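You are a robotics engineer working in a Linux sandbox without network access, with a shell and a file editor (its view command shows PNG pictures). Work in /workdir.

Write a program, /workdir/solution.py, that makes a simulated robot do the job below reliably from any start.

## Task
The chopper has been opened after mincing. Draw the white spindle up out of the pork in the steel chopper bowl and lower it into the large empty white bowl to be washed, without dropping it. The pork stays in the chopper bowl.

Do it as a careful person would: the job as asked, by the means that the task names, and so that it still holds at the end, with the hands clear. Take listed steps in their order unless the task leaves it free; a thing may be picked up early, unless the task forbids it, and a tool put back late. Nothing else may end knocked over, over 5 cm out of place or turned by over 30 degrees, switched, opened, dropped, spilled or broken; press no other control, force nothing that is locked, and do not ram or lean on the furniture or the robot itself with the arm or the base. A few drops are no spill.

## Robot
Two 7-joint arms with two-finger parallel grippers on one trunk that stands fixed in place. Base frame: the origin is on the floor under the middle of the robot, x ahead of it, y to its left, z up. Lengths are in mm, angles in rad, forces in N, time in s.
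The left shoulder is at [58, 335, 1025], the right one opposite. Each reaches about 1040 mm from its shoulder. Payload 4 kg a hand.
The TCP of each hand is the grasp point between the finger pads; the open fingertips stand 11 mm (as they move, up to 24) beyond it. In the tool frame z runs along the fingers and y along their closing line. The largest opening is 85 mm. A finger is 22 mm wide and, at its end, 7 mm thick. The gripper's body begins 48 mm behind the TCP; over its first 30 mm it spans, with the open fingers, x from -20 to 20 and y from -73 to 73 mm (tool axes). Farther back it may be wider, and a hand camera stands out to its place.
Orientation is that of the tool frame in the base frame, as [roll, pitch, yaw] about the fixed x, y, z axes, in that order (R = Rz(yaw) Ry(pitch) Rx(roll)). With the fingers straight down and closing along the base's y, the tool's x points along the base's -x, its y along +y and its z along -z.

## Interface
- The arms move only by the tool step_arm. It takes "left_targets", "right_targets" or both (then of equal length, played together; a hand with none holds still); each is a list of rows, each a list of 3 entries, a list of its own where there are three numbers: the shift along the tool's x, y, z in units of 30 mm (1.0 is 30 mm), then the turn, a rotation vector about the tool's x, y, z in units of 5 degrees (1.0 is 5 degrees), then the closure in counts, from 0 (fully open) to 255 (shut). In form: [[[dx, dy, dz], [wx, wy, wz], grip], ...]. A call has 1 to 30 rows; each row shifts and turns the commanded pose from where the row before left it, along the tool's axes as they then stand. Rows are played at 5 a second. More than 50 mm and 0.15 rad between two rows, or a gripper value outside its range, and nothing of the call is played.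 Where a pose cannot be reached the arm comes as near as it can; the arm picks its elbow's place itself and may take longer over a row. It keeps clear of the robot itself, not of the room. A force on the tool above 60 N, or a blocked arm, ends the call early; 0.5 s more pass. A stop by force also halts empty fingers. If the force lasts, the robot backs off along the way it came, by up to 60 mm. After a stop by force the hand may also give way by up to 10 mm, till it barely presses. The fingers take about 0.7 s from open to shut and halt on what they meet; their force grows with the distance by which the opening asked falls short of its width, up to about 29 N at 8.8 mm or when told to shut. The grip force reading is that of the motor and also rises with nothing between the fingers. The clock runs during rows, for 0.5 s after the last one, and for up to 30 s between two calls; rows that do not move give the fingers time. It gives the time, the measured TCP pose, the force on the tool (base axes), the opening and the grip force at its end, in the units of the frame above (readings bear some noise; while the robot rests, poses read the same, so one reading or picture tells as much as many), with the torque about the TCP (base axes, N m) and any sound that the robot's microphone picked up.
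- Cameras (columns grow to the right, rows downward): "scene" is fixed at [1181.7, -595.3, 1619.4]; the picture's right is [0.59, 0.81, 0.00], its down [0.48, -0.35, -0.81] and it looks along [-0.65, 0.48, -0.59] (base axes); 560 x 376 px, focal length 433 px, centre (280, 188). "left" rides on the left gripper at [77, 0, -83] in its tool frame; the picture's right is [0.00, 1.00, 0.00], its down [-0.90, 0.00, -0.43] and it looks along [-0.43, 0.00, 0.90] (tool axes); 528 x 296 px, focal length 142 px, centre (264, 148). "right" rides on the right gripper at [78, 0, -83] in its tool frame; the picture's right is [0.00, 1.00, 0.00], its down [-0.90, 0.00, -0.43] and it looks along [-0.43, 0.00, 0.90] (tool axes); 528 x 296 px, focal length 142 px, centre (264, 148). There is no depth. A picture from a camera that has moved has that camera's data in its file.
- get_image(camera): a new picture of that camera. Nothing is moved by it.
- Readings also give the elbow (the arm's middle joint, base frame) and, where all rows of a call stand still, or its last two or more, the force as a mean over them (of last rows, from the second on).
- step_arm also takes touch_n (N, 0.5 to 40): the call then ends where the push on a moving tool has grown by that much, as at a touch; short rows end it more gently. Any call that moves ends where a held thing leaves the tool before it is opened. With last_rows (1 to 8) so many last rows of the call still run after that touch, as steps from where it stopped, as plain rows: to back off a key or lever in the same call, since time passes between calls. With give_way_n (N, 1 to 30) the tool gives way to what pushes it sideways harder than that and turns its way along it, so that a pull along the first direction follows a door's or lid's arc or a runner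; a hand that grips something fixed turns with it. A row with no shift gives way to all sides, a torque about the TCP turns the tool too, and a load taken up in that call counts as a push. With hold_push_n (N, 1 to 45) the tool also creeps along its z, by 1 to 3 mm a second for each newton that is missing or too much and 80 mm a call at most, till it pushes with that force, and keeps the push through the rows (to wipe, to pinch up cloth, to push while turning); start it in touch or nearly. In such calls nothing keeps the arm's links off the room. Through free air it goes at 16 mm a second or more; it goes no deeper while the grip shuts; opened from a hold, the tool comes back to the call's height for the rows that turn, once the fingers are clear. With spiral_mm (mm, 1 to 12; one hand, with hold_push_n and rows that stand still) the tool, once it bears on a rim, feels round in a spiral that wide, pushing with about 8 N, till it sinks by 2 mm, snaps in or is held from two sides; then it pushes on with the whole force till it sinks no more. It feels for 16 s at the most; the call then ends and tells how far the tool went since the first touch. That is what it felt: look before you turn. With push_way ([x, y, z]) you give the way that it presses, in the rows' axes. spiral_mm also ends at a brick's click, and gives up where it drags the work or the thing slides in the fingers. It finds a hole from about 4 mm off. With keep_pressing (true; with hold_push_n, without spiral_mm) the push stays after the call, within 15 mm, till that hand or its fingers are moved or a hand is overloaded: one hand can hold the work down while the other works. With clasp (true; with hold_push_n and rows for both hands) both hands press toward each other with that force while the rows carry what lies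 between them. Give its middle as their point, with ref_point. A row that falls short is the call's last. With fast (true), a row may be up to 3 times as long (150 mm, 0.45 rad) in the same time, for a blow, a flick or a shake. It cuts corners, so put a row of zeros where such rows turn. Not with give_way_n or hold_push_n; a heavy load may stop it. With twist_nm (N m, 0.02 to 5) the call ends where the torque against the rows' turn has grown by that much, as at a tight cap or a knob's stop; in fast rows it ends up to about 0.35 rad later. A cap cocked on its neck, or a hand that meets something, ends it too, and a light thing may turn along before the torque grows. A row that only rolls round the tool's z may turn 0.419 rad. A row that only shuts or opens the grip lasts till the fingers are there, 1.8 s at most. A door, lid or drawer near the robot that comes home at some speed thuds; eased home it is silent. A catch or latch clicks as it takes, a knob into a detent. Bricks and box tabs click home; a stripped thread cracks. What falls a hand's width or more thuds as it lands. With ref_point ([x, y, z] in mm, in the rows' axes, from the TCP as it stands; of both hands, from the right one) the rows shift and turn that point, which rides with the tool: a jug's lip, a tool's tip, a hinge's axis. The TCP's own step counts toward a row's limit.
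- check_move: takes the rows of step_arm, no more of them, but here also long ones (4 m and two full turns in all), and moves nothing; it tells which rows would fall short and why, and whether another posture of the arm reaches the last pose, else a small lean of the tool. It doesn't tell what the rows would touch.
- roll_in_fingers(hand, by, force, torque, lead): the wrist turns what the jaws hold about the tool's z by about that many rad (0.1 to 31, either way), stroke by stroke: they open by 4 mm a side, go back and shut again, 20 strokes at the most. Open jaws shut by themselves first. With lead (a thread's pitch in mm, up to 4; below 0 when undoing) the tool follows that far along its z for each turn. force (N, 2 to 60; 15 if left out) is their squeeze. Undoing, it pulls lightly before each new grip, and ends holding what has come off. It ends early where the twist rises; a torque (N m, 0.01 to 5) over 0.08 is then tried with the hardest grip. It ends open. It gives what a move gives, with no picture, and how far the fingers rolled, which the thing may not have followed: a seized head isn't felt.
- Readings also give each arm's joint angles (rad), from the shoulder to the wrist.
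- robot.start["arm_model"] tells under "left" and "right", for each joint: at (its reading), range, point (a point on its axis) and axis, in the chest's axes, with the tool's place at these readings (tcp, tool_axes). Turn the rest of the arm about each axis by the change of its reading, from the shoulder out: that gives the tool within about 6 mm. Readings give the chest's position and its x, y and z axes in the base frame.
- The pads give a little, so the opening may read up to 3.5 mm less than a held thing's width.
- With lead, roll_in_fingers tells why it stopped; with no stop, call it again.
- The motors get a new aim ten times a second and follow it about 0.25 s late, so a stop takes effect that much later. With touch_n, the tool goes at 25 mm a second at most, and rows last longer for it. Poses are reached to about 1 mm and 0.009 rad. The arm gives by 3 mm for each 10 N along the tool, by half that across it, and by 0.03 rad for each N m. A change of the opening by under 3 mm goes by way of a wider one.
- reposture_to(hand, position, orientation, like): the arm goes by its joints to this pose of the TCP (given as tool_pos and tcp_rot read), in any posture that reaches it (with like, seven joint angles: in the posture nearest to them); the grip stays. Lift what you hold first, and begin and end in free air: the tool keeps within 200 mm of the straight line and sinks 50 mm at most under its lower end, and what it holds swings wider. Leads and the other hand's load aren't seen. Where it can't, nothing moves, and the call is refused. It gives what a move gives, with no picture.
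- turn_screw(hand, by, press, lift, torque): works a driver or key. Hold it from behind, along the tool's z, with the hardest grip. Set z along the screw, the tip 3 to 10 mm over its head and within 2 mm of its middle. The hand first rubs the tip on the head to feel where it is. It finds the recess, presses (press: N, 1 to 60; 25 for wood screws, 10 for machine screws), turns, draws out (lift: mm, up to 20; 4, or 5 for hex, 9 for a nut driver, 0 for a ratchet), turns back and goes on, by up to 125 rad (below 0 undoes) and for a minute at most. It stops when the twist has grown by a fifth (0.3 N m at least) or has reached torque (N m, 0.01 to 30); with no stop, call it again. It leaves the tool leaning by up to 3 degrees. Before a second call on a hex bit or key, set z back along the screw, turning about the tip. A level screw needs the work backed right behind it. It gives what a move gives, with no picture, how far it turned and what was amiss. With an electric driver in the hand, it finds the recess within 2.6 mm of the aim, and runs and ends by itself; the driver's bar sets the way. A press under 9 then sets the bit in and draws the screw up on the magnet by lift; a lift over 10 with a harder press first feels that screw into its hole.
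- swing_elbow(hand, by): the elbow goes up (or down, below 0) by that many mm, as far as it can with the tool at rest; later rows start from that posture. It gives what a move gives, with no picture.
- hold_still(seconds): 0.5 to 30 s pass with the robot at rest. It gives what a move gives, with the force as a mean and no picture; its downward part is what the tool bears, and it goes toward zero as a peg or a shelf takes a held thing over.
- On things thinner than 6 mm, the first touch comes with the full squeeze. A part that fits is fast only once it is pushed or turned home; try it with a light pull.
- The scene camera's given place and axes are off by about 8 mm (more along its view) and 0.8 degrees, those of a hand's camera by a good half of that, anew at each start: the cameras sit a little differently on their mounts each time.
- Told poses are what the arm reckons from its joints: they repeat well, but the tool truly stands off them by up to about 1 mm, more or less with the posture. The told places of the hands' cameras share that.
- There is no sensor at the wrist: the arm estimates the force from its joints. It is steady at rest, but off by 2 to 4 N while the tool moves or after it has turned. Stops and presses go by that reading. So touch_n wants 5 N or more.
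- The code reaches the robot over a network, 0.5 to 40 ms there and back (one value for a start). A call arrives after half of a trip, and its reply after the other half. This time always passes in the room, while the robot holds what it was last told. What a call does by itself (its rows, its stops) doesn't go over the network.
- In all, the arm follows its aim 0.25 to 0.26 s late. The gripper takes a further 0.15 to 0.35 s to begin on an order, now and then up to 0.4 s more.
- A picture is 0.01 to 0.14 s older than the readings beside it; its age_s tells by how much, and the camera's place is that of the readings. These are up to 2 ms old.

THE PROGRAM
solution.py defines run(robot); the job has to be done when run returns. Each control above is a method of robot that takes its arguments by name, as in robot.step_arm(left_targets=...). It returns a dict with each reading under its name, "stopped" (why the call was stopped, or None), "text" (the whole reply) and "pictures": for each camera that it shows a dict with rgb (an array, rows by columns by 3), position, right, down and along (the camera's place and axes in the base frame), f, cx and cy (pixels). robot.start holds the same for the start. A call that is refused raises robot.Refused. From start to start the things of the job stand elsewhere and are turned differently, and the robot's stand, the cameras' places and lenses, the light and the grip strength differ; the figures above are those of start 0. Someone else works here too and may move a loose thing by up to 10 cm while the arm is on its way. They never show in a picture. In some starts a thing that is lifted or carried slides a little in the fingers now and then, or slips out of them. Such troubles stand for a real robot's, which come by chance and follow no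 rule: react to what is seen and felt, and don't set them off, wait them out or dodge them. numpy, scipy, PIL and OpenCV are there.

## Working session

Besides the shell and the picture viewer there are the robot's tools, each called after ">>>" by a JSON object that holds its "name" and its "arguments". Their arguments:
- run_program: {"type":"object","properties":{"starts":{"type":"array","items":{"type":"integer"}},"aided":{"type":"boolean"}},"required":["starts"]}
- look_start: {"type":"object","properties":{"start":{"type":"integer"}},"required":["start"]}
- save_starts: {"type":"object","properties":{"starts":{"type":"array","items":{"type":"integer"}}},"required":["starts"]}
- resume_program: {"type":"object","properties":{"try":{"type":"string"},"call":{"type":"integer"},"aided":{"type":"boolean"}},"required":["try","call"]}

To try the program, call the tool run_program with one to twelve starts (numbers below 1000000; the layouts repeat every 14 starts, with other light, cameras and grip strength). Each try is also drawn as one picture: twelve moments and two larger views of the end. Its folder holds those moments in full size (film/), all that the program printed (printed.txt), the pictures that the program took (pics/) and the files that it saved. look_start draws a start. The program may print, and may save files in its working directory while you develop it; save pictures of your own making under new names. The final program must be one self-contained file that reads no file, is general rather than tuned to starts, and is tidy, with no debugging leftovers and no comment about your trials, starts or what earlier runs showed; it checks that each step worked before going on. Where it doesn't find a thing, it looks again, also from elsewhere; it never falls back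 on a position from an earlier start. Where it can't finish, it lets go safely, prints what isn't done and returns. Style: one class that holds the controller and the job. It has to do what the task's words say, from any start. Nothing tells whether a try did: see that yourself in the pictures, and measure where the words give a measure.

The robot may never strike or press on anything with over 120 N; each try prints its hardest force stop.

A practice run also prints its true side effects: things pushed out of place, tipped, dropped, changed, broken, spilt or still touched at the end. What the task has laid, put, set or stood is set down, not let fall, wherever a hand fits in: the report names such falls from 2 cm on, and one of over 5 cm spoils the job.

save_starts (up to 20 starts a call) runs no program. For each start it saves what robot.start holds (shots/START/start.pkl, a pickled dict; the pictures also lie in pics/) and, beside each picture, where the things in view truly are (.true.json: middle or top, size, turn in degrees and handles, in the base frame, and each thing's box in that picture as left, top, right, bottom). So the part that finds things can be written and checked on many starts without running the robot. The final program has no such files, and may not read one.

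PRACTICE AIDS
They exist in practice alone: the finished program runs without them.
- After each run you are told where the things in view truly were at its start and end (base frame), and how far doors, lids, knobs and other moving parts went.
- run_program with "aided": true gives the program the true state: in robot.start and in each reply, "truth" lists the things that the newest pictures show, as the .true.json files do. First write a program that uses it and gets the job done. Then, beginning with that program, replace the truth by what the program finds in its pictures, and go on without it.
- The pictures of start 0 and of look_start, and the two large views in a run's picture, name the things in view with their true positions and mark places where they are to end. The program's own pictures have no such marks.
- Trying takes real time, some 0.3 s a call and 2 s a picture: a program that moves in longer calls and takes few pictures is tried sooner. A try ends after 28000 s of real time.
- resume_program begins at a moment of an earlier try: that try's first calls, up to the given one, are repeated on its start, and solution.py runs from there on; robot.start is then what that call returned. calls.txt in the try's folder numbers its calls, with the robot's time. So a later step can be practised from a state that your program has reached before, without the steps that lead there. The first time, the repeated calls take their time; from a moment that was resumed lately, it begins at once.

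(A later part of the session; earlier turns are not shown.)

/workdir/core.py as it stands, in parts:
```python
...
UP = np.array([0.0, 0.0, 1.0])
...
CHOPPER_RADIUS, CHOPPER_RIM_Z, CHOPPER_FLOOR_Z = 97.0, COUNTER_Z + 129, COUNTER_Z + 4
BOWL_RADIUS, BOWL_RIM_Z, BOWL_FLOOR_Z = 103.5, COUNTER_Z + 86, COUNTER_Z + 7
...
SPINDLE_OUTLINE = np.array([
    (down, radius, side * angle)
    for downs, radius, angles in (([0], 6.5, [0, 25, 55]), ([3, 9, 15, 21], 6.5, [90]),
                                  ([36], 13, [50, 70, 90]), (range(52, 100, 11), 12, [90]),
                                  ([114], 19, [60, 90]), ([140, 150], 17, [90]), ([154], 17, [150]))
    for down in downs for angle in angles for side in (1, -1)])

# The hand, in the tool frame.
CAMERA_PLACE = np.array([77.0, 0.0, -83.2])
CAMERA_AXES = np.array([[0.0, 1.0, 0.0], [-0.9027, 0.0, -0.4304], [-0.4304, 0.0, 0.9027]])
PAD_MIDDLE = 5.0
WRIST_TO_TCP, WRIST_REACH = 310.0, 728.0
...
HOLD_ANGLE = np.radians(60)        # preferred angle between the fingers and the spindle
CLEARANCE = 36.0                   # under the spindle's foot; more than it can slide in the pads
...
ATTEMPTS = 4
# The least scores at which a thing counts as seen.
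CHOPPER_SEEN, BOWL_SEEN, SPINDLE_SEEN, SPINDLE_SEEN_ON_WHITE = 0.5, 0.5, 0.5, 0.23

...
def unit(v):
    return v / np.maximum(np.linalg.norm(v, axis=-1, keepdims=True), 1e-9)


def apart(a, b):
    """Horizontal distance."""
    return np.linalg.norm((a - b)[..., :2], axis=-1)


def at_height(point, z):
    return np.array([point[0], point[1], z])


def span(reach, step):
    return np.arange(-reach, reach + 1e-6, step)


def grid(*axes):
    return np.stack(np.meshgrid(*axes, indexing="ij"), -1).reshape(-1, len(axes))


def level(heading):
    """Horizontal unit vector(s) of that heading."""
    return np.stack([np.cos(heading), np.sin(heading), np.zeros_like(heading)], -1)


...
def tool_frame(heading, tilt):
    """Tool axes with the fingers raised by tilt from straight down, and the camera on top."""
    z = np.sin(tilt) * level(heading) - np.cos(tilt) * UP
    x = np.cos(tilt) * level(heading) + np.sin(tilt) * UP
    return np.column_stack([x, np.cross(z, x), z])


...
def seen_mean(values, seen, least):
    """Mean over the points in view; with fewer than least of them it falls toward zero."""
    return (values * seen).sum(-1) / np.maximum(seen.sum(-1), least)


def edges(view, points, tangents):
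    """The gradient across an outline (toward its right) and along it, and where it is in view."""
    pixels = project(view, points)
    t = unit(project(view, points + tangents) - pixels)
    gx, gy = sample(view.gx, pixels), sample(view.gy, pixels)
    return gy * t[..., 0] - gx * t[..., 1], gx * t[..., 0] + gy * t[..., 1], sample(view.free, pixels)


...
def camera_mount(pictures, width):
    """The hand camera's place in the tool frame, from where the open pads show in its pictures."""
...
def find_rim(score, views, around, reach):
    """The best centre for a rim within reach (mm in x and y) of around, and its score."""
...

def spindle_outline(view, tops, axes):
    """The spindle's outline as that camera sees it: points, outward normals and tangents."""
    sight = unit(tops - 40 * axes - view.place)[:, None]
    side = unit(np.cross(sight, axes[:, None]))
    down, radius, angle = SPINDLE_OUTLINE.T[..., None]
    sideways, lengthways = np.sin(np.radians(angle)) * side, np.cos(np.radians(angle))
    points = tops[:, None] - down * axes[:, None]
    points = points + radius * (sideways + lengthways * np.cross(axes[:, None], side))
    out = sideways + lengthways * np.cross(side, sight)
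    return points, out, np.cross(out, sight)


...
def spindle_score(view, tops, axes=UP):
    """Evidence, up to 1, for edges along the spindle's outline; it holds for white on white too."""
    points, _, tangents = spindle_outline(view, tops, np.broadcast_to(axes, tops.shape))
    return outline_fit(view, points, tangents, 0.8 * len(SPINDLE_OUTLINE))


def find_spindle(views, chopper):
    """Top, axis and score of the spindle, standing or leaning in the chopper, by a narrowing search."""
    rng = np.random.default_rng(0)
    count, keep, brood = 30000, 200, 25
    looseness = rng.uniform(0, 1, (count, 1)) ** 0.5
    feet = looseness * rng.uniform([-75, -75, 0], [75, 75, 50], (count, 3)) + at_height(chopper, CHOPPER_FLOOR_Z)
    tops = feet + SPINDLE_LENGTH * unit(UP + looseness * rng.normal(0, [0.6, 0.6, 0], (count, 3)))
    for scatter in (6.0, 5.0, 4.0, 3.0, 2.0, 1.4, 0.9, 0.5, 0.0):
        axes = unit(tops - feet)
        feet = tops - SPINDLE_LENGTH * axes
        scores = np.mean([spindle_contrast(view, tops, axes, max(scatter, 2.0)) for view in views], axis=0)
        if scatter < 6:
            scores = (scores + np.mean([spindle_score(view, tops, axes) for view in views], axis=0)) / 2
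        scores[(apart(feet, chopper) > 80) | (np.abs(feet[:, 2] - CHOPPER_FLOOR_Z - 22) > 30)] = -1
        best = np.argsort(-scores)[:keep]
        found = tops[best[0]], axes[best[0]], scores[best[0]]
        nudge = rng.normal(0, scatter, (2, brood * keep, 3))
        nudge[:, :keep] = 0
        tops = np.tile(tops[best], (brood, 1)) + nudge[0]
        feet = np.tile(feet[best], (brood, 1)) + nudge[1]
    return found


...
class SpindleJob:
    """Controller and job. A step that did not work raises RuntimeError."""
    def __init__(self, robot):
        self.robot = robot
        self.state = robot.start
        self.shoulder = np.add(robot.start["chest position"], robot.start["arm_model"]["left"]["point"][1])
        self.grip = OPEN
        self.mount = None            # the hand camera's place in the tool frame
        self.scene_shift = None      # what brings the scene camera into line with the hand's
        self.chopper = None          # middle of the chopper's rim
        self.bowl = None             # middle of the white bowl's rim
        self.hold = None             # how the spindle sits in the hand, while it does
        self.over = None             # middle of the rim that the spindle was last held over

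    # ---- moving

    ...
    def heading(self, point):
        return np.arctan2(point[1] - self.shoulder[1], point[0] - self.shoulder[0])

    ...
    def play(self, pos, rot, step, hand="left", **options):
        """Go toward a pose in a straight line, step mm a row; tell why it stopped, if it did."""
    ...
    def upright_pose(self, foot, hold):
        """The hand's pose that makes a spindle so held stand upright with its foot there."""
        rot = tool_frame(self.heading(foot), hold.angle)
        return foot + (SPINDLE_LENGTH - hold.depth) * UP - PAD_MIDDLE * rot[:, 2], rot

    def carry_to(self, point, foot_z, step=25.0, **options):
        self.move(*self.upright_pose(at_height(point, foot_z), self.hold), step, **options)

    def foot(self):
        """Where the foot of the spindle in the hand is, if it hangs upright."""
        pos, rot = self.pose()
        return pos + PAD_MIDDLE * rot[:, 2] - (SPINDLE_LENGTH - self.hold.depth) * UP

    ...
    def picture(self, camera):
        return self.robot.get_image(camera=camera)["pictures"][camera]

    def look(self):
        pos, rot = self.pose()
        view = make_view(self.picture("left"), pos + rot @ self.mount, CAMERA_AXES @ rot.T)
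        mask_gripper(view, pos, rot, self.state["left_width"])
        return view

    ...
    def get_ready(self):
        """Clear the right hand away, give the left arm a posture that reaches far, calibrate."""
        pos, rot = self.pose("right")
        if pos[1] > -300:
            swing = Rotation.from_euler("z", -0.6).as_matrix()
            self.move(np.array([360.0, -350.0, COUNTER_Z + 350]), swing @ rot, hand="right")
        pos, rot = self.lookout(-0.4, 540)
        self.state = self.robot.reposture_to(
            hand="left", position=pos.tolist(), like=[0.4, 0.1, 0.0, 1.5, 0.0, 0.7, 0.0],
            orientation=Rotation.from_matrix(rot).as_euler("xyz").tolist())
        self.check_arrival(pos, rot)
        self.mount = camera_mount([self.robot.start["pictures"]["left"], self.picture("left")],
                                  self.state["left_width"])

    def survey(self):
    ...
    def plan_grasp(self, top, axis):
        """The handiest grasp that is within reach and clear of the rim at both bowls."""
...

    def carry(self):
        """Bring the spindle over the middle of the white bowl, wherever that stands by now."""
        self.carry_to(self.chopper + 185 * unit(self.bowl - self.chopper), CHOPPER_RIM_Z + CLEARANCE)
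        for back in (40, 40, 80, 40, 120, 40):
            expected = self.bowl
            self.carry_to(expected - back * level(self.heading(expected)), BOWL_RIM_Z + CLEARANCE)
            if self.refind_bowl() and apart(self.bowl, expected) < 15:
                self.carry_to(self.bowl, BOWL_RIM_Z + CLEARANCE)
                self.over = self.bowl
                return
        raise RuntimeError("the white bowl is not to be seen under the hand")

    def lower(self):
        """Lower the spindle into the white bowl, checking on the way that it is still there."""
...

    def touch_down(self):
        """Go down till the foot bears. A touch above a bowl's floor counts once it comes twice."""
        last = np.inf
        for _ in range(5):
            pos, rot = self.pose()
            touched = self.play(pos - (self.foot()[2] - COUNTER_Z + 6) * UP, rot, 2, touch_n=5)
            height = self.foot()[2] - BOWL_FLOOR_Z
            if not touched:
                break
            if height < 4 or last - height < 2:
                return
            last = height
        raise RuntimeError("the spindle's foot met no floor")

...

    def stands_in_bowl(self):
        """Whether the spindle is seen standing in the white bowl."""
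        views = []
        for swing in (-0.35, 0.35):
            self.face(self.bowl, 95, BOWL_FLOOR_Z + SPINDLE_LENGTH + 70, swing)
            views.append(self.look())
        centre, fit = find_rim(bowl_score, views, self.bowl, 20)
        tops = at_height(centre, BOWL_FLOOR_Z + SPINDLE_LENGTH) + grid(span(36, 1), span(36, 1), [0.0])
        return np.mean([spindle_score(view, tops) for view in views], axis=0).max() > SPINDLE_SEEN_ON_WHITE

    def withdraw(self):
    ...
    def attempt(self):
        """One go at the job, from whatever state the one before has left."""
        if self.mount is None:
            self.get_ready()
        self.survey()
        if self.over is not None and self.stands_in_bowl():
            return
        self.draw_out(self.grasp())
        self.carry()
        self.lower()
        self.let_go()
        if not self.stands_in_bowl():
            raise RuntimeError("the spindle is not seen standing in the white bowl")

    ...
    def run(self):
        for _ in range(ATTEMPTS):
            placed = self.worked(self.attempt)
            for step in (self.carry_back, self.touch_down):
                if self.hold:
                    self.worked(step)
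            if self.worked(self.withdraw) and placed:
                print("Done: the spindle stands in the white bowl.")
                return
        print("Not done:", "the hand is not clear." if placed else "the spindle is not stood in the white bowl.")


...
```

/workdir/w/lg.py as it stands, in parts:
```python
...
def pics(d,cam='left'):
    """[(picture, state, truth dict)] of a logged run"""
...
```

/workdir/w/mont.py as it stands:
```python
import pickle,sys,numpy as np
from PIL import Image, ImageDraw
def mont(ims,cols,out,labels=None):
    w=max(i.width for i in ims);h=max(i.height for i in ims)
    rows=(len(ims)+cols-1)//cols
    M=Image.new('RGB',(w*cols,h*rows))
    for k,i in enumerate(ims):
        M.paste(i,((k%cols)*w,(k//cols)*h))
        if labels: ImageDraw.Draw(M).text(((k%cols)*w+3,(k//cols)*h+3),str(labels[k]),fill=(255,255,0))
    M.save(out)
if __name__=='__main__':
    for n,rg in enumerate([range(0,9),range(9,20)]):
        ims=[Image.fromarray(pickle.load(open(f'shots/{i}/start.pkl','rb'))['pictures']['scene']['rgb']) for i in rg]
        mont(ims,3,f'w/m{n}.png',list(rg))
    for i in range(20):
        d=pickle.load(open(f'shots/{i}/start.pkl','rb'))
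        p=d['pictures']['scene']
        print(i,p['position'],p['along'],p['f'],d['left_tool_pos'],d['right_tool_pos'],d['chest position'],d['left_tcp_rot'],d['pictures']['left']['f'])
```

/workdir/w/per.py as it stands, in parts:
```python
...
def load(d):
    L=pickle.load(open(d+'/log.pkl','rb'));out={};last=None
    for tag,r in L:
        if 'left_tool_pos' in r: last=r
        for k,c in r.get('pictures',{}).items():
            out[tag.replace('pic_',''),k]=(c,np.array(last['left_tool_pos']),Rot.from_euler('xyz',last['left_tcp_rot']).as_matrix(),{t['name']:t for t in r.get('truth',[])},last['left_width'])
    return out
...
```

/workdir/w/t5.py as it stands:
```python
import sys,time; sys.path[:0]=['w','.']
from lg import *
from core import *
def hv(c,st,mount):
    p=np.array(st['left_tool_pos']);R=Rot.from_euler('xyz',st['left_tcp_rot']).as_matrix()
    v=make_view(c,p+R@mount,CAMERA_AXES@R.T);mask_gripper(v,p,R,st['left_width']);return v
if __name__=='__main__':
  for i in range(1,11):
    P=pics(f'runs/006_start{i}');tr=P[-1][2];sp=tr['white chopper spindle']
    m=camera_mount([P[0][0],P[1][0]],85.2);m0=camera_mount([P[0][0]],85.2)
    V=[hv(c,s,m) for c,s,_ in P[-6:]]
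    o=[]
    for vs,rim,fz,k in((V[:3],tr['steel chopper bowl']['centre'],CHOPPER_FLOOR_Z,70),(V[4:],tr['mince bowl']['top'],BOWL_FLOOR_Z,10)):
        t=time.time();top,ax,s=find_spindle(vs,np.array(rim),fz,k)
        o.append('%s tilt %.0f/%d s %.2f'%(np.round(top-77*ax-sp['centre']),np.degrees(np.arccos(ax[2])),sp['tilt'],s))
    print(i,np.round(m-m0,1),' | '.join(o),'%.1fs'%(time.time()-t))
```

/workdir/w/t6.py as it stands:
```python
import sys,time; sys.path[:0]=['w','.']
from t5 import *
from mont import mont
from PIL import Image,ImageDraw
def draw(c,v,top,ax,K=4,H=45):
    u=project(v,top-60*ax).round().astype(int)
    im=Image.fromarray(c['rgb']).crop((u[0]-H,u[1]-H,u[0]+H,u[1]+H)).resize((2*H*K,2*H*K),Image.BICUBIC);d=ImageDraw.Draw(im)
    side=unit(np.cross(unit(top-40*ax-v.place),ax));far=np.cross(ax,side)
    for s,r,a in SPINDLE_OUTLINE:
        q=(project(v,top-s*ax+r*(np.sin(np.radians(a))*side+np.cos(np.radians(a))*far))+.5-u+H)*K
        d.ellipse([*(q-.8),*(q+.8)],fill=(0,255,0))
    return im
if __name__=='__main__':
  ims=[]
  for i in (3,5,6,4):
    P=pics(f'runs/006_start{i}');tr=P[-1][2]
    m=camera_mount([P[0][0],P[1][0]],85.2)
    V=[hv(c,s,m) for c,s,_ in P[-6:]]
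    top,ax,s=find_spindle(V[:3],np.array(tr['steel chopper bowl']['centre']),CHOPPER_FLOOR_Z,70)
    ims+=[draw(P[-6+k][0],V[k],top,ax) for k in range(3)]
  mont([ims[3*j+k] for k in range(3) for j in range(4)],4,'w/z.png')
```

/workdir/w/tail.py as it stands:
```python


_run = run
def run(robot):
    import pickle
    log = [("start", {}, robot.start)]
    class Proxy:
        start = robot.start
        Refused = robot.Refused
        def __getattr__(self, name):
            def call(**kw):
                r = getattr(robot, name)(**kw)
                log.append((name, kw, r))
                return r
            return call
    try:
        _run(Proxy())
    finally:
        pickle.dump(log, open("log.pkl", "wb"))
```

```bash
cd /workdir && python3 - <<'EOF'
s=open('core.py').read()
def rep(a,b,n=1):
    global s
    assert s.count(a)==n,(a,s.count(a))
    s=s.replace(a,b)
rep('''    for down in downs for angle in angles for side in (1, -1)])
''','''    for down in downs for angle in angles for side in (1, -1)])
# The same for the near edges of its collar and its flange, which have shade under them.
SPINDLE_LEDGES = np.array([(down, radius, angle)
                           for down, radius, arc in ((35, 13, 25), (112, 19, 50), (119, 19, 50))
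                           for angle in range(180 - arc, 181 + arc, 25)])
''')
rep("0.5, 0.5, 0.5, 0.23","0.5, 0.5, 0.5, 0.28")
rep('''def spindle_outline(view, tops, axes):''','''def spindle_outline(view, tops, axes, shape=SPINDLE_OUTLINE):''')
rep("down, radius, angle = SPINDLE_OUTLINE.T[..., None]","down, radius, angle = shape.T[..., None]")
rep('''    """Evidence, up to 1, for edges along the spindle's outline; it holds for white on white too."""''','''    """Evidence, up to 1, for edges along the spindle's outline."""''')
rep('''def find_spindle(views, chopper):''','''def spindle_score_on_white(view, tops):
    """Evidence, up to 1, for an upright spindle on a white ground, where its ledges show best."""
    points, _, tangents = spindle_outline(view, tops, np.broadcast_to(UP, tops.shape), SPINDLE_LEDGES)
    across, _, seen = edges(view, points, tangents)
    return (seen_mean(np.tanh(-across / 12), seen, len(SPINDLE_LEDGES)) + spindle_score(view, tops)) / 2


def find_spindle(views, chopper):''')
rep('''    def stands_in_bowl(self):
        """Whether the spindle is seen standing in the white bowl."""''','''    def seen_in_bowl(self):
        """Whether the spindle is seen in the white bowl."""''')
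rep('''        centre, fit = find_rim(bowl_score, views, self.bowl, 20)
''','''        centre, _ = find_rim(bowl_score, views, self.bowl, 20)
''')
rep('''        return np.mean([spindle_score(view, tops) for view in views], axis=0).max() > SPINDLE_SEEN_ON_WHITE
''','''        scores = np.mean([spindle_score_on_white(view, tops) for view in views], axis=0)
        return scores.max() > SPINDLE_SEEN_ON_WHITE
''')
rep("self.stands_in_bowl()","self.seen_in_bowl()",2)
rep("the spindle is not seen standing in the white bowl","the spindle is not to be seen in the white bowl")
rep('''        if self.mount is None:
            self.get_ready()
''','''        self.get_ready()
''')
rep('''        self.mount = camera_mount([self.robot.start["pictures"]["left"], self.picture("left")],
                                  self.state["left_width"])
''','''        if self.mount is None:
            pictures = [self.robot.start["pictures"]["left"], self.picture("left")]
            self.mount = camera_mount(pictures, self.state["left_width"])
''')
rep('''                self.hold = None
                raise RuntimeError("the spindle slipped''','''                self.hold, self.slipped = None, True
                raise RuntimeError("the spindle slipped''')
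rep('''was last held over
''','''was last held over
        self.slipped = False         # whether the spindle ever left the shut fingers
''')
rep('''                print("Done: the spindle stands in the white bowl.")
''','''                print("The spindle is in the white bowl" + (", but it slipped on the way." if self.slipped else "."))
''')
rep('"the spindle is not stood in the white bowl."','"the spindle was not seen in the white bowl."')
open('core.py','w').write(s)
EOF
cat > w/t12.py <<'EOF'
import sys,os; sys.path[:0]=['w','.']
from t6 import *
import core
L=pickle.load(open('runs/007_start5/log.pkl','rb'))
P=pics('runs/007_start5');m=camera_mount([P[0][0],P[1][0]],85.2)
V=[hv(c,s,m) for c,s,_ in P[9:11]]
job=SpindleJob(SimpleNamespace(start=L[0][2]));job.chopper=np.array([781,-119,979.]);job.bowl=np.array([775,175,936.])
top,ax,s=find_spindle(V,job.chopper);print(top,ax,s,apart(top,job.chopper),top-77*ax)
mont([draw(P[9+j][0],V[j],top,ax,K=3,H=70) for j in (0,1)],2,'w/z.png')
for tilt,fo in((15,20),(25,10),(35,10),(45,0),(45,30),(35,50)):
  o=''
  for h in np.radians(np.arange(0,360,30)):
    a=np.sin(np.radians(tilt))*level(h)+np.cos(np.radians(tilt))*UP
    t=at_height(job.chopper,890)-fo*level(h)+154*a
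    try: p,r,hd=job.plan_grasp(t,a);o+=' %d/%d'%(hd.depth,np.degrees(hd.angle))
    except RuntimeError: o+=' --'
  print(tilt,fo,o)
EOF
python3 w/t12.py
```

```text
[ 842.52426503 -210.36665397 1003.69534939] [ 0.40660292 -0.58339314  0.70308357] 0.8271850545158261 110.15035472483868 [ 811.21584009 -165.44538224  949.55791434]
15 20  15/58 15/58 15/60 15/58 15/61 15/60 15/57 15/59 15/62 15/59 15/58 15/59
25 10  15/72 15/60 15/59 15/59 15/53 15/55 15/55 15/61 15/61 15/62 15/73 15/74
35 10  52/72 52/71 -- -- -- -- -- -- -- 52/70 15/84 15/79
45 0  -- -- -- -- -- -- -- -- -- -- -- --
45 30  -- -- -- -- -- -- -- -- -- -- -- --
35 50  15/76 15/67 15/58 15/56 15/48 -- 15/51 15/58 15/60 15/69 15/77 15/79
```

View /workdir/w/z.png

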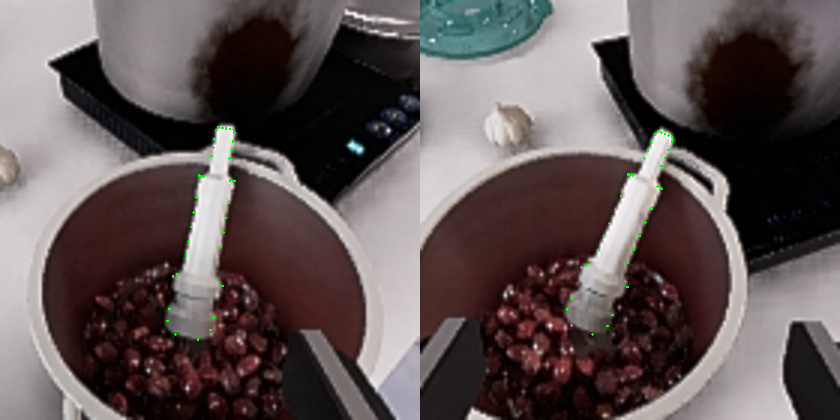

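```bash
cd /workdir && python3 - <<'EOF'
import pickle,numpy as np,glob
o=[]
for d in sorted(glob.glob('runs/00[458]_start*')):
    try: L=pickle.load(open(d+'/log.pkl','rb'))
    except Exception: continue
    S=[(e[-2],e[-1]) for e in L if e[0]=='step_arm' and 'left_targets' in e[-2]]
    H=[r for k,r in S if k['left_targets'][-1][2]==255]
    o.append('%s:%.1f/%.1f-%.1f'%(d.split('start')[1],H[-1]['left_tool_pos'][2]-H[0]['left_tool_pos'][2],min(r['left_width'] for r in H),max(r['left_width'] for r in H)))
print(' '.join(o))
EOF
```

```text
10:2.4/10.4-10.4 16:3.2/10.9-10.9 20:2.5/10.3-10.3 21:3.0/10.5-10.7 22:3.2/10.8-10.8 23:3.2/10.7-10.7 24:3.3/10.6-10.9 25:3.3/10.4-10.4 26:3.3/10.4-10.4 27:3.1/10.4-10.4 28:2.8/10.4-10.4 29:2.9/10.4-10.4 1001:3.1/10.6-10.6 123457:3.1/10.6-10.6 2002:2.9/10.4-10.4 234568:2.4/10.3-10.3 3017:3.1/10.8-10.8 345679:2.8/10.4-10.8 40404:2.9/10.4-10.4 456790:3.1/10.4-10.4 51235:3.0/10.4-10.4 567901:2.8/10.4-10.4 66670:3.2/10.3-10.8 789013:3.0/10.4-10.4 30:3.3/10.8-10.8 31:2.8/10.8-10.8 32:2.6/10.4-10.4 33:2.7/10.8-10.8 34:2.7/10.6-10.9 35:3.5/10.5-10.5 36:3.0/10.4-10.8 37:3.3/10.8-10.8 38:3.0/10.3-10.3 39:2.9/10.4-10.8 40:3.0/10.5-10.8 41:3.1/10.9-10.9
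```

```bash
cd /workdir && cat > w/t13.py <<'EOF'
import sys,os,time; sys.path[:0]=['w','.']
from t6 import *
import core
L=pickle.load(open('runs/007_start5/log.pkl','rb'))
job=SpindleJob(SimpleNamespace(start=L[0][2]));job.chopper=np.array([781,-119,979.]);job.bowl=np.array([775,175,936.])
def clears(pos,rot,rim,fy):
    sections = ((-26, 25, 11, fy), (-48, -26, 14, fy+23), (-78, -47, 20, 70),(-110, -77, 32, 55), (-250, -109, 45, 45))
    hull = np.vstack([grid([-x, 0, x], [-y, 0, y], np.arange(back, front, 10)) for back, front, x, y in sections]) @ rot.T + pos
    r=apart(hull,rim)
    return np.all((r<85)|(hull[:,2]>rim[2]+np.where(r<140,3,-35)))
def plan(self,top,axis,holds,fy,amin):
    opts=[]
    for depth,pad in holds:
      for swing, tilt in grid(span(0.9, 0.15), np.radians(np.arange(25, 96, 5))):
            z = tool_frame(self.heading(top) + swing, tilt)[:, 2]
            y = unit(np.cross(z, axis));rot = np.column_stack([np.cross(y, z), y, z])
            pos = top - depth * axis - pad * z
            hold = SimpleNamespace(depth=depth, angle=np.arccos(-z @ axis))
            stretch = max(self.stretch(pos, rot), *(self.stretch(*self.upright_pose(rim + CLEARANCE * UP, hold)) for rim in (self.chopper, self.bowl)))
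            if stretch < WRIST_REACH and hold.angle > np.radians(amin) and rot[2, 0] > 0.2:
                opts.append((abs(hold.angle - HOLD_ANGLE) + abs(swing) / 2 + depth / 50+pad/10,pos,rot,hold))
    for _,pos,rot,hold in sorted(opts,key=lambda o:o[0]):
        if all(clears(pos-b*rot[:,2],rot,self.chopper,fy) for b in(0,27,55)) and clears(*self.upright_pose(at_height(self.bowl, BOWL_FLOOR_Z), hold), self.bowl,fy): return hold
for holds,fy,amin in(([(15,5),(52,5),(9,14)],35,25),([(15,5),(52,5),(9,14)],24,25),([(15,5),(52,5),(9,14),(65,12)],24,25)):
 print(holds,fy)
 for tilt,r,z in((35,103,1010),(45,110,1004),(52,104,995)):
  o=''
  for h in np.radians(np.arange(0,360,30)):
    a=np.sin(np.radians(tilt))*level(h)+np.cos(np.radians(tilt))*UP
    hd=plan(job,at_height(job.chopper,z)+r*level(h),a,holds,fy,amin)
    o+=' %d/%d'%(hd.depth,np.degrees(hd.angle)) if hd else ' --'
  print(tilt,o)
EOF
python3 w/t13.py
```

```text
[(15, 5), (52, 5), (9, 14)] 35
35  9/83 -- -- 9/57 15/55 15/55 15/55 9/56 -- 9/88 9/83 9/84
45  -- -- -- -- 9/45 9/45 9/45 -- -- -- -- --
52  -- -- -- -- -- -- -- -- -- -- -- --
[(15, 5), (52, 5), (9, 14)] 24
35  9/81 9/81 -- 15/55 15/56 15/55 15/55 15/56 9/96 9/75 9/82 9/84
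45  -- -- -- -- 9/45 9/45 9/46 -- -- -- -- --
52  -- -- -- -- -- -- -- -- -- -- -- --
[(15, 5), (52, 5), (9, 14), (65, 12)] 24
35  9/81 9/81 -- 15/55 15/56 15/55 15/55 15/56 9/96 9/75 9/82 9/84
45  -- -- -- -- 9/45 9/45 9/46 -- -- -- -- --
52  -- -- -- -- -- -- -- -- -- -- -- --
```

```bash
cd /workdir && sed -e 's/hold = SimpleNamespace(depth=depth, angle=np.arccos(-z @ axis))/A=np.arccos(-z @ axis);hold = SimpleNamespace(depth=depth, angle=np.clip(A,0.8,1.5),A=A)/' -e 's/hold.angle > np.radians(amin)/A > np.radians(amin)/; s/abs(hold.angle - HOLD_ANGLE)/abs(A - HOLD_ANGLE)/; s/np.degrees(hd.angle)/np.degrees(hd.A)/' w/t13.py > w/t14.py && python3 w/t14.py
```

```text
[(15, 5), (52, 5), (9, 14)] 35
35  9/83 9/99 -- 9/57 15/55 15/55 15/55 9/56 -- 9/88 9/83 9/84
45  9/109 -- -- -- 9/45 9/45 9/45 -- -- -- 9/104 9/99
52  -- -- -- -- -- -- -- -- -- -- -- --
[(15, 5), (52, 5), (9, 14)] 24
35  9/81 9/81 9/99 15/55 15/56 15/55 15/55 15/56 9/96 9/75 9/82 9/84
45  9/104 -- -- -- 9/45 9/45 9/46 -- -- -- 9/104 9/99
52  -- -- -- -- -- -- -- -- -- -- -- --
[(15, 5), (52, 5), (9, 14), (65, 12)] 24
35  9/81 9/81 9/99 15/55 15/56 15/55 15/55 15/56 9/96 9/75 9/82 9/84
45  9/104 -- -- -- 9/45 9/45 9/46 -- -- -- 9/104 9/99
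52  -- -- -- -- -- -- -- -- -- -- -- --
```

```bash
cd /workdir && cat > w/tail_shift.py <<'EOF'


_Job = SpindleJob
class SpindleJob(_Job):
    def __init__(self, robot):
        super().__init__(robot)
        CAMX = [1181.7, 991.4, 1017.2, 1159.8, 1105.9, 966.4, 993.4, 701.5, 972.6, 1264.5, 653.3, 823.4, 955.9, 1371.0, 1040.3, 953.6, 676.0, 1168.3, 1202.1, 1142.6]
        self.k = int(np.argmin(np.abs(np.array(CAMX) - robot.start["pictures"]["scene"]["position"][0])))
        self.n = 0
    def survey(self):
        super().survey()
        self.n += 1
        if self.n == 1:
            self.bowl = self.bowl + {0: [100, 0, 0], 1: [-100, 0, 0], 2: [0, 100, 0], 8: [0, -100, 0], 12: [-70, 70, 0]}.get(self.k, [0, 0, 0])
            self.chopper = self.chopper + {0: [0, 100, 0], 1: [70, -70, 0], 2: [-100, 0, 0], 8: [-70, 70, 0]}.get(self.k, [0, 0, 0])
    def refind_bowl(self):
        if (self.k == 4 and self.n == 1) or self.k == 10:
            return False
        return super().refind_bowl()
EOF
cat core.py w/tail_shift.py w/tail.py > solution.py
```

```text
(no output)
```

>>> {"name": "run_program", "arguments": {"starts": [0,1,2,4,8,10,12], "aided": true}}

```text
start 0: the program ran to its end; ended at 60 s after 47 calls; force stops 0; side effects: none; picture: runs/009_start0/film.png
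truly, at the start (base frame, mm): white chopper spindle middle [781.0, -119.0, 931.0], turned -90.0 degrees; mince bowl top [822.0, 200.0, 857.0], turned 171.0 degrees
truly, at the end (base frame, mm): white chopper spindle middle [823.0, 197.0, 934.0], turned -69.0 degrees; mince bowl top [822.0, 200.0, 857.0], turned 171.0 degrees; large white bowl middle [822.0, 200.0, 893.0], turned 171.0 degrees; steel chopper bowl middle [781.0, -119.0, 916.0], turned -66.0 degrees; yellow gas hose middle [890.0, 403.0, 827.0]
truly, parts that move: cooker less key slides from 0 (shut) to 2 (open) mm: -0 at the start, -0 to -0 on the way, -0 at the end; top left drawer unit drawer slides from 0 (shut) to 495 (open) mm: 0 at the start, 0 to 0 on the way, 0 at the end; cooker more key slides from 0 (shut) to 2 (open) mm: -0 at the start, -0 to -0 on the way, -0 at the end; cooker power key slides from 0 (shut) to 2 (open) mm: -0 at the start, -0 to -0 on the way, -0 at the end
The spindle is in the white bowl.

start 1: the program ran to its end; ended at 64 s after 36 calls; force stops 0; side effects: none; picture: runs/009_start1/film.png
truly, at the start (base frame, mm): white chopper spindle middle [781.0, -69.0, 931.0], turned -90.0 degrees; mince bowl top [793.0, 261.0, 857.0], turned -176.0 degrees; steel chopper bowl middle [781.0, -69.0, 916.0], turned -66.0 degrees
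truly, at the end (base frame, mm): white chopper spindle middle [798.0, 261.0, 934.0], turned -66.0 degrees; mince bowl top [793.0, 261.0, 857.0], turned -176.0 degrees; large white bowl middle [793.0, 261.0, 893.0], turned -176.0 degrees; steel chopper bowl middle [781.0, -69.0, 916.0], turned -66.0 degrees; yellow gas hose middle [890.0, 453.0, 827.0]
truly, parts that move: cooker less key slides from 0 (shut) to 2 (open) mm: -0 at the start, -0 to -0 on the way, -0 at the end; cooker more key slides from 0 (shut) to 2 (open) mm: -0 at the start, -0 to -0 on the way, -0 at the end; top left drawer unit drawer slides from 0 (shut) to 495 (open) mm: 0 at the start, 0 to 0 on the way, 0 at the end; cooker power key slides from 0 (shut) to 2 (open) mm: -0 at the start, -0 to -0 on the way, -0 at the end
The spindle is in the white bowl.

start 2: the program ran to its end; ended at 62 s after 36 calls; force stops 0; side effects: none; picture: runs/009_start2/film.png
truly, at the start (base frame, mm): white chopper spindle middle [781.0, -119.0, 931.0], turned -90.0 degrees; mince bowl top [763.0, 214.0, 857.0], turned 91.0 degrees; steel chopper bowl middle [781.0, -119.0, 916.0], turned -66.0 degrees
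truly, at the end (base frame, mm): white chopper spindle middle [762.0, 216.0, 934.0], turned -68.0 degrees; mince bowl top [763.0, 214.0, 857.0], turned 91.0 degrees; large white bowl middle [763.0, 214.0, 893.0], turned 91.0 degrees; steel chopper bowl middle [781.0, -119.0, 916.0], turned -66.0 degrees; yellow gas hose middle [890.0, 403.0, 827.0]
truly, parts that move: top left drawer unit drawer slides from 0 (shut) to 495 (open) mm: 0 at the start, 0 to 0 on the way, 0 at the end; cooker less key slides from 0 (shut) to 2 (open) mm: -0 at the start, -0 to -0 on the way, -0 at the end; cooker more key slides from 0 (shut) to 2 (open) mm: -0 at the start, -0 to -0 on the way, -0 at the end; cooker power key slides from 0 (shut) to 2 (open) mm: -0 at the start, -0 to -0 on the way, -0 at the end
The spindle is in the white bowl.

start 4: the program ran to its end; ended at 129 s after 71 calls; force stops 0; side effects: none; picture: runs/009_start4/film.png
truly, at the start (base frame, mm): white chopper spindle middle [781.0, -119.0, 931.0], turned -90.0 degrees; mince bowl top [780.0, 215.0, 857.0], turned 177.0 degrees
truly, at the end (base frame, mm): white chopper spindle middle [774.0, 218.0, 934.0], turned -59.0 degrees; mince bowl top [780.0, 215.0, 857.0], turned 177.0 degrees; large white bowl middle [780.0, 215.0, 893.0], turned 177.0 degrees; steel chopper bowl middle [781.0, -119.0, 916.0], turned -66.0 degrees; yellow gas hose middle [890.0, 403.0, 827.0]
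truly, parts that move: cooker less key slides from 0 (shut) to 2 (open) mm: -0 at the start, -0 to -0 on the way, -0 at the end; cooker power key slides from 0 (shut) to 2 (open) mm: -0 at the start, -0 to -0 on the way, -0 at the end; top left drawer unit drawer slides from 0 (shut) to 495 (open) mm: 0 at the start, 0 to 0 on the way, 0 at the end; cooker more key slides from 0 (shut) to 2 (open) mm: -0 at the start, -0 to -0 on the way, -0 at the end
Trouble: the white bowl is not to be seen under the hand
The spindle is in the white bowl.

start 8: the program ran to its end; ended at 58 s after 36 calls; force stops 0; side effects: none; picture: runs/009_start8/film.png
truly, at the start (base frame, mm): white chopper spindle middle [831.0, -169.0, 931.0], turned -90.0 degrees; mince bowl top [892.0, 128.0, 857.0], turned 178.0 degrees
truly, at the end (base frame, mm): white chopper spindle middle [887.0, 129.0, 934.0], turned -72.0 degrees; mince bowl top [892.0, 128.0, 857.0], turned 178.0 degrees; large white bowl middle [892.0, 128.0, 893.0], turned 178.0 degrees; steel chopper bowl middle [831.0, -169.0, 916.0], turned -66.0 degrees; yellow gas hose middle [940.0, 354.0, 827.0]
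truly, parts that move: cooker more key slides from 0 (shut) to 2 (open) mm: -0 at the start, -0 to -0 on the way, -0 at the end; top left drawer unit drawer slides from 0 (shut) to 495 (open) mm: 0 at the start, 0 to 0 on the way, 0 at the end; cooker less key slides from 0 (shut) to 2 (open) mm: -0 at the start, -0 to -0 on the way, -0 at the end
The spindle is in the white bowl.

start 10: the program ran to its end; ended at 184 s after 98 calls; force stops 0; side effects: none; picture: runs/009_start10/film.png
truly, at the start (base frame, mm): white chopper spindle middle [831.0, -69.0, 931.0], turned -90.0 degrees; mince bowl top [807.0, 239.0, 857.0], turned -96.0 degrees
truly, at the end (base frame, mm): white chopper spindle middle [882.0, -93.0, 949.0], turned -92.0 degrees; mince bowl top [807.0, 239.0, 857.0], turned -96.0 degrees; steel chopper bowl middle [831.0, -69.0, 916.0], turned -66.0 degrees; large white bowl middle [807.0, 239.0, 893.0], turned -96.0 degrees; cooker less key middle [853.0, -372.0, 910.0], slid to -0.0 (shut 0.0, open 2.0); cooker more key middle [853.0, -403.0, 910.0], slid to -0.0 (shut 0.0, open 2.0)
truly, parts that move: cooker less key slides from 0 (shut) to 2 (open) mm: -0 at the start, -0 to -0 on the way, -0 at the end; cooker more key slides from 0 (shut) to 2 (open) mm: -0 at the start, -0 to -0 on the way, -0 at the end; cooker power key slides from 0 (shut) to 2 (open) mm: -0 at the start, -0 to -0 on the way, -0 at the end; top left drawer unit drawer slides from 0 (shut) to 495 (open) mm: 0 at the start, 0 to 0 on the way, 0 at the end
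Trouble: the white bowl is not to be seen under the hand
Trouble: the white bowl is not to be seen under the hand
Trouble: the hand has no safe way to take the spindle to the white bowl
Trouble: the hand has no safe way to take the spindle to the white bowl
Not done: the spindle was not seen in the white bowl.

start 12: the program ran to its end; ended at 60 s after 36 calls; force stops 0; side effects: none; picture: runs/009_start12/film.png
truly, at the start (base frame, mm): white chopper spindle middle [831.0, -69.0, 931.0], turned -90.0 degrees; mince bowl top [991.0, 232.0, 857.0], turned 179.0 degrees; steel chopper bowl middle [831.0, -69.0, 916.0], turned -66.0 degrees
truly, at the end (base frame, mm): white chopper spindle middle [989.0, 232.0, 934.0], turned -68.0 degrees; mince bowl top [991.0, 232.0, 857.0], turned 179.0 degrees; large white bowl middle [991.0, 232.0, 893.0], turned 179.0 degrees; steel chopper bowl middle [831.0, -69.0, 916.0], turned -66.0 degrees; yellow gas hose middle [940.0, 453.0, 827.0]; black wire rack middle [1197.0, 171.0, 902.0], turned -89.0 degrees; sponge middle [1218.0, 190.0, 908.0]; white drip tray middle [1190.0, 171.0, 870.0], turned -89.0 degrees; granite stone middle [1129.0, 416.0, 870.0], turned -90.0 degrees
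truly, parts that move: cooker less key slides from 0 (shut) to 2 (open) mm: -0 at the start, -0 to -0 on the way, -0 at the end; top left drawer unit drawer slides from 0 (shut) to 495 (open) mm: 0 at the start, 0 to 0 on the way, 0 at the end; cooker more key slides from 0 (shut) to 2 (open) mm: -0 at the start, -0 to -0 on the way, -0 at the end; cooker power key slides from 0 (shut) to 2 (open) mm: -0 at the start, -0 to -0 on the way, -0 at the end
The spindle is in the white bowl.
```

```bash
cd /workdir && python3 - <<'EOF'
s=open('core.py').read()
a=s.index("    def carry(self):")
b=s.index("    def touch_down(self):")
s=s[:a]+'''    def centre_over_bowl(self):
        """Bring the spindle over the middle of the white bowl, wherever that stands by now."""
        for back in (40, 40, 80, 40, 120, 40):
            expected = self.bowl
            self.carry_to(expected - back * level(self.heading(expected)), BOWL_RIM_Z + CLEARANCE)
            if self.refind_bowl() and apart(self.bowl, expected) < 15:
                self.carry_to(self.bowl, BOWL_RIM_Z + CLEARANCE)
                return
        raise RuntimeError("the white bowl is not to be seen under the hand")

    def bring_into_bowl(self):
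        """Carry the spindle across and down into the white bowl; rise again if that has moved."""
        self.carry_to(self.chopper + 185 * unit(self.bowl - self.chopper), CHOPPER_RIM_Z + CLEARANCE)
        for _ in range(ATTEMPTS):
            self.centre_over_bowl()
            inside = at_height(self.bowl, BOWL_FLOOR_Z + CLEARANCE)
            touched = self.play(*self.upright_pose(inside, self.hold), 5, touch_n=10)
            centre, fit = find_rim(bowl_score, [self.look()], self.bowl, 125)
            moved = fit > BOWL_SEEN and apart(centre, self.bowl) > 18
            if not touched and not moved:
                self.over = self.bowl
                return
            self.carry_to(self.foot(), BOWL_RIM_Z + CLEARANCE, 15)
        raise RuntimeError("the way down into the white bowl is not free")

'''+s[b:]
s=s.replace('''        self.carry()
        self.lower()
''','''        self.bring_into_bowl()
        self.touch_down()
''')
open('core.py','w').write(s)
EOF
cat > w/tail_shift.py <<'EOF'


_Job = SpindleJob
class SpindleJob(_Job):
    def __init__(self, robot):
        super().__init__(robot)
        CAMX = [1181.7, 991.4, 1017.2, 1159.8, 1105.9, 966.4, 993.4, 701.5, 972.6, 1264.5, 653.3, 823.4, 955.9, 1371.0, 1040.3, 953.6, 676.0, 1168.3, 1202.1, 1142.6]
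        self.k = int(np.argmin(np.abs(np.array(CAMX) - robot.start["pictures"]["scene"]["position"][0])))
        self.n = 0
    def centre_over_bowl(self):
        super().centre_over_bowl()
        self.n += 1
        if self.n == 1 and self.k in (3, 5, 6):
            self.bowl = self.bowl + {3: [0, 35, 0], 5: [-70, 0, 0], 6: [0, -60, 0]}[self.k]
            self.carry_to(self.bowl, BOWL_RIM_Z + CLEARANCE)
    def plan_grasp(self, top, axis):
        global HOLD_ANGLE
        if self.k in (8, 12, 7):
            HOLD_ANGLE = np.radians(85)
        r = super().plan_grasp(top, axis)
        HOLD_ANGLE = np.radians(60)
        print("hold", np.degrees(r[2].angle).round())
        return r
    def touch_down(self):
        print("descents", self.n)
        super().touch_down()
EOF
cat core.py w/tail_shift.py w/tail.py > solution.py
```

```text
(no output)
```

>>> {"name": "run_program", "arguments": {"starts": [3,5,6,7,8,12], "aided": true}}

```text
start 3: the program ran to its end; ended at 66 s after 44 calls; force stops 0; side effects: none; picture: runs/010_start3/film.png
truly, at the start (base frame, mm): white chopper spindle middle [781.0, -119.0, 931.0], turned -90.0 degrees; mince bowl top [786.0, 179.0, 857.0], turned 177.0 degrees
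truly, at the end (base frame, mm): white chopper spindle middle [789.0, 175.0, 934.0], turned -71.0 degrees; mince bowl top [786.0, 179.0, 857.0], turned 177.0 degrees; large white bowl middle [786.0, 179.0, 893.0], turned 177.0 degrees; steel chopper bowl middle [781.0, -119.0, 916.0], turned -66.0 degrees; yellow gas hose middle [890.0, 403.0, 827.0]
truly, parts that move: top left drawer unit drawer slides from 0 (shut) to 495 (open) mm: 0 at the start, 0 to 0 on the way, 0 at the end; cooker less key slides from 0 (shut) to 2 (open) mm: -0 at the start, -0 to -0 on the way, -0 at the end; cooker more key slides from 0 (shut) to 2 (open) mm: -0 at the start, -0 to -0 on the way, -0 at the end; cooker power key slides from 0 (shut) to 2 (open) mm: -0 at the start, -0 to -0 on the way, -0 at the end
hold 60.0
descents 2
The spindle is in the white bowl.

start 5: the program ran to its end; ended at 66 s after 44 calls; force stops 0; side effects: none; picture: runs/010_start5/film.png
truly, at the start (base frame, mm): white chopper spindle middle [781.0, -119.0, 931.0], turned -90.0 degrees; mince bowl top [775.0, 175.0, 857.0], turned -2.0 degrees
truly, at the end (base frame, mm): white chopper spindle middle [772.0, 176.0, 934.0], turned -72.0 degrees; mince bowl top [774.0, 175.0, 857.0], turned -1.0 degrees; large white bowl middle [774.0, 175.0, 893.0], turned -1.0 degrees; steel chopper bowl middle [781.0, -119.0, 916.0], turned -66.0 degrees; yellow gas hose middle [890.0, 403.0, 827.0]
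truly, parts that move: cooker less key slides from 0 (shut) to 2 (open) mm: -0 at the start, -0 to -0 on the way, -0 at the end; cooker more key slides from 0 (shut) to 2 (open) mm: -0 at the start, -0 to -0 on the way, -0 at the end; cooker power key slides from 0 (shut) to 2 (open) mm: -0 at the start, -0 to -0 on the way, -0 at the end; top left drawer unit drawer slides from 0 (shut) to 495 (open) mm: 0 at the start, 0 to 0 on the way, 0 at the end
hold 60.0
descents 2
The spindle is in the white bowl.

start 6: the program ran to its end; ended at 64 s after 43 calls; force stops 0; side effects: none; picture: runs/010_start6/film.png
truly, at the start (base frame, mm): white chopper spindle middle [781.0, -119.0, 931.0], turned -90.0 degrees; mince bowl top [758.0, 188.0, 857.0], turned -81.0 degrees
truly, at the end (base frame, mm): white chopper spindle middle [758.0, 188.0, 934.0], turned -71.0 degrees; mince bowl top [758.0, 188.0, 857.0], turned -81.0 degrees; large white bowl middle [758.0, 188.0, 893.0], turned -81.0 degrees; steel chopper bowl middle [781.0, -119.0, 916.0], turned -66.0 degrees; yellow gas hose middle [890.0, 403.0, 827.0]
truly, parts that move: cooker less key slides from 0 (shut) to 2 (open) mm: -0 at the start, -0 to -0 on the way, -0 at the end; top left drawer unit drawer slides from 0 (shut) to 495 (open) mm: 0 at the start, 0 to 0 on the way, 0 at the end; cooker more key slides from 0 (shut) to 2 (open) mm: -0 at the start, -0 to -0 on the way, -0 at the end; cooker power key slides from 0 (shut) to 2 (open) mm: -0 at the start, -0 to -0 on the way, -0 at the end
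hold 60.0
descents 2
The spindle is in the white bowl.

start 7: the program ran to its end; ended at 56 s after 33 calls; force stops 0; side effects: none; picture: runs/010_start7/film.png
truly, at the start (base frame, mm): white chopper spindle middle [781.0, -119.0, 931.0], turned -90.0 degrees; mince bowl top [765.0, 165.0, 857.0], turned 90.0 degrees
truly, at the end (base frame, mm): white chopper spindle middle [770.0, 165.0, 934.0], turned -73.0 degrees; mince bowl top [765.0, 165.0, 857.0], turned 89.0 degrees; large white bowl middle [765.0, 165.0, 893.0], turned 89.0 degrees; steel chopper bowl middle [784.0, -121.0, 916.0], turned -66.0 degrees
truly, parts that move: cooker less key slides from 0 (shut) to 2 (open) mm: -0 at the start, -0 to -0 on the way, -0 at the end; cooker more key slides from 0 (shut) to 2 (open) mm: -0 at the start, -0 to -0 on the way, -0 at the end; cooker power key slides from 0 (shut) to 2 (open) mm: -0 at the start, -0 to -0 on the way, -0 at the end; top left drawer unit drawer slides from 0 (shut) to 495 (open) mm: 0 at the start, 0 to 0 on the way, 0 at the end
hold 70.0
descents 1
The spindle is in the white bowl.

start 8: the program ran to its end; ended at 55 s after 33 calls; force stops 0; side effects: none; picture: runs/010_start8/film.png
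truly, at the start (base frame, mm): white chopper spindle middle [831.0, -169.0, 931.0], turned -90.0 degrees; mince bowl top [892.0, 128.0, 857.0], turned 178.0 degrees
truly, at the end (base frame, mm): white chopper spindle middle [897.0, 125.0, 934.0], turned -73.0 degrees; mince bowl top [892.0, 128.0, 857.0], turned 178.0 degrees; large white bowl middle [892.0, 128.0, 893.0], turned 178.0 degrees; steel chopper bowl middle [834.0, -171.0, 916.0], turned -65.0 degrees; yellow gas hose middle [940.0, 354.0, 827.0]
truly, parts that move: top left drawer unit drawer slides from 0 (shut) to 495 (open) mm: 0 at the start, 0 to 0 on the way, 0 at the end
hold 70.0
descents 1
The spindle is in the white bowl.

start 12: the program ran to its end; ended at 61 s after 33 calls; force stops 0; side effects: none; picture: runs/010_start12/film.png
truly, at the start (base frame, mm): white chopper spindle middle [831.0, -69.0, 931.0], turned -90.0 degrees; mince bowl top [991.0, 232.0, 857.0], turned 179.0 degrees; steel chopper bowl middle [831.0, -69.0, 916.0], turned -66.0 degrees
truly, at the end (base frame, mm): white chopper spindle middle [986.0, 230.0, 934.0], turned -67.0 degrees; mince bowl top [991.0, 232.0, 857.0], turned 179.0 degrees; large white bowl middle [991.0, 232.0, 893.0], turned 179.0 degrees; steel chopper bowl middle [835.0, -71.0, 916.0], turned -66.0 degrees; yellow gas hose middle [940.0, 453.0, 827.0]; black wire rack middle [1197.0, 171.0, 902.0], turned -89.0 degrees; sponge middle [1218.0, 190.0, 908.0]; white drip tray middle [1190.0, 171.0, 870.0], turned -89.0 degrees; granite stone middle [1129.0, 416.0, 870.0], turned -90.0 degrees
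truly, parts that move: cooker less key slides from 0 (shut) to 2 (open) mm: -0 at the start, -0 to -0 on the way, -0 at the end; cooker more key slides from 0 (shut) to 2 (open) mm: -0 at the start, -0 to -0 on the way, -0 at the end; top left drawer unit drawer slides from 0 (shut) to 495 (open) mm: 0 at the start, 0 to 0 on the way, 0 at the end
hold 70.0
descents 1
The spindle is in the white bowl.
```

```bash
cd /workdir && python3 - <<'EOF'
import pickle,numpy as np
for d in('010_start7','010_start12','010_start6'):
    L=pickle.load(open(f'runs/{d}/log.pkl','rb'));print(d)
    for i,(n,kw,r) in enumerate(L):
        if not 10<i<20: continue
        T={t['name']:t for t in r.get('truth',[])}
        c=T.get('steel chopper bowl',{}).get('centre')
        if n=='get_image': print(i,n,c);continue
        print(i,r['time'],r['left_tool_pos'],r['left_wrist_force'],r['left_width'],c,(r['stopped'] or '')[:20])
EOF
ls runs/010_start7/film runs/010_start12/film
```

```text
010_start7
11 23.4 [733.3, -89.8, 1068.1] [0.5, 1.7, 1.9] 85.2 [781.0, -119.0, 916.0] 
12 24.9 [731.9, -91.8, 1012.6] [0.7, 2.1, -0.1] 85.2 [781.0, -119.0, 916.0] 
13 get_image [781.0, -119.0, 916.0]
14 27.6 [774.5, -118.3, 997.9] [-4.3, 3.2, 3.4] 52.4 [784.0, -121.0, 916.0] 
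15 29.3 [775.2, -117.6, 997.6] [-5.1, 1.0, 3.1] 10.8 [784.0, -121.0, 916.0] 
16 31.8 [776.0, -118.4, 1046.3] [0.5, 0.7, 0.1] 10.8 [784.0, -121.0, 916.0] 
17 34.1 [775.9, -118.3, 1155.5] [0.9, 0.1, -0.1] 10.8 [784.0, -121.0, 916.0] 
18 36.3 [764.8, 63.1, 1154.8] [1.7, 1.4, 0.8] 10.8 [784.0, -121.0, 916.0] 
19 38.0 [717.7, 174.2, 1113.2] [0.8, 0.1, 1.0] 10.8 [784.0, -121.0, 916.0] 
010_start12
11 24.5 [780.8, -45.2, 1067.4] [-1.7, -1.6, 3.6] 85.2 [831.0, -69.0, 916.0] 
12 25.8 [780.9, -43.3, 1013.4] [-1.8, -1.3, 2.2] 85.2 [831.0, -69.0, 916.0] 
13 get_image [831.0, -69.0, 916.0]
14 29.0 [824.1, -66.5, 996.6] [-1.5, 0.3, 0.9] 52.4 [835.0, -71.0, 916.0] stopped in row 12 (l
15 30.5 [824.2, -66.1, 995.8] [-2.2, -0.1, 1.4] 10.9 [835.0, -71.0, 916.0] 
16 33.8 [824.0, -66.0, 1046.1] [0.7, 0.2, -1.4] 10.9 [835.0, -71.0, 916.0] 
17 35.9 [824.8, -67.0, 1155.2] [0.9, 1.3, -0.9] 10.9 [835.0, -71.0, 916.0] 
18 38.0 [905.6, 95.5, 1154.9] [1.1, 0.5, 0.0] 10.9 [835.0, -71.0, 916.0] 
19 40.4 [931.6, 235.5, 1114.8] [1.1, -0.1, -0.5] 10.9 [835.0, -71.0, 916.0] 
010_start6
11 21.4 [736.8, -91.0, 1022.6] [-0.1, -2.8, -0.7] 85.3 [781.0, -119.0, 916.0] 
12 get_image [781.0, -119.0, 916.0]
13 24.9 [777.7, -115.8, 995.6] [-0.6, -1.2, 2.0] 52.4 [781.0, -119.0, 916.0] 
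14 26.6 [777.1, -116.4, 995.4] [-1.5, -1.8, 2.9] 10.5 [781.0, -119.0, 916.0] 
15 29.3 [777.0, -115.1, 1045.1] [0.8, 1.8, 0.5] 10.5 [781.0, -119.0, 916.0] 
16 31.5 [776.3, -117.1, 1157.1] [0.1, -0.4, -2.6] 10.5 [781.0, -119.0, 916.0] 
17 33.7 [760.8, 65.1, 1155.5] [3.1, 0.9, 0.2] 10.5 [781.0, -119.0, 916.0] 
18 35.5 [711.9, 199.2, 1113.6] [1.0, 2.1, 1.0] 10.5 [781.0, -119.0, 916.0] 
19 get_image [781.0, -119.0, 916.0]
runs/010_start12/film:
00_0s.png
01_11s.png
02_14s.png
03_14s.png
04_24s.png
05_31s.png
06_36s.png
07_40s.png
08_50s.png
09_50s.png
10_57s.png
11_61s.png

runs/010_start7/film:
00_0s.png
01_10s.png
02_14s.png
03_14s.png
04_23s.png
05_29s.png
06_36s.png
07_38s.png
08_48s.png
09_48s.png
10_53s.png
11_56s.png
```

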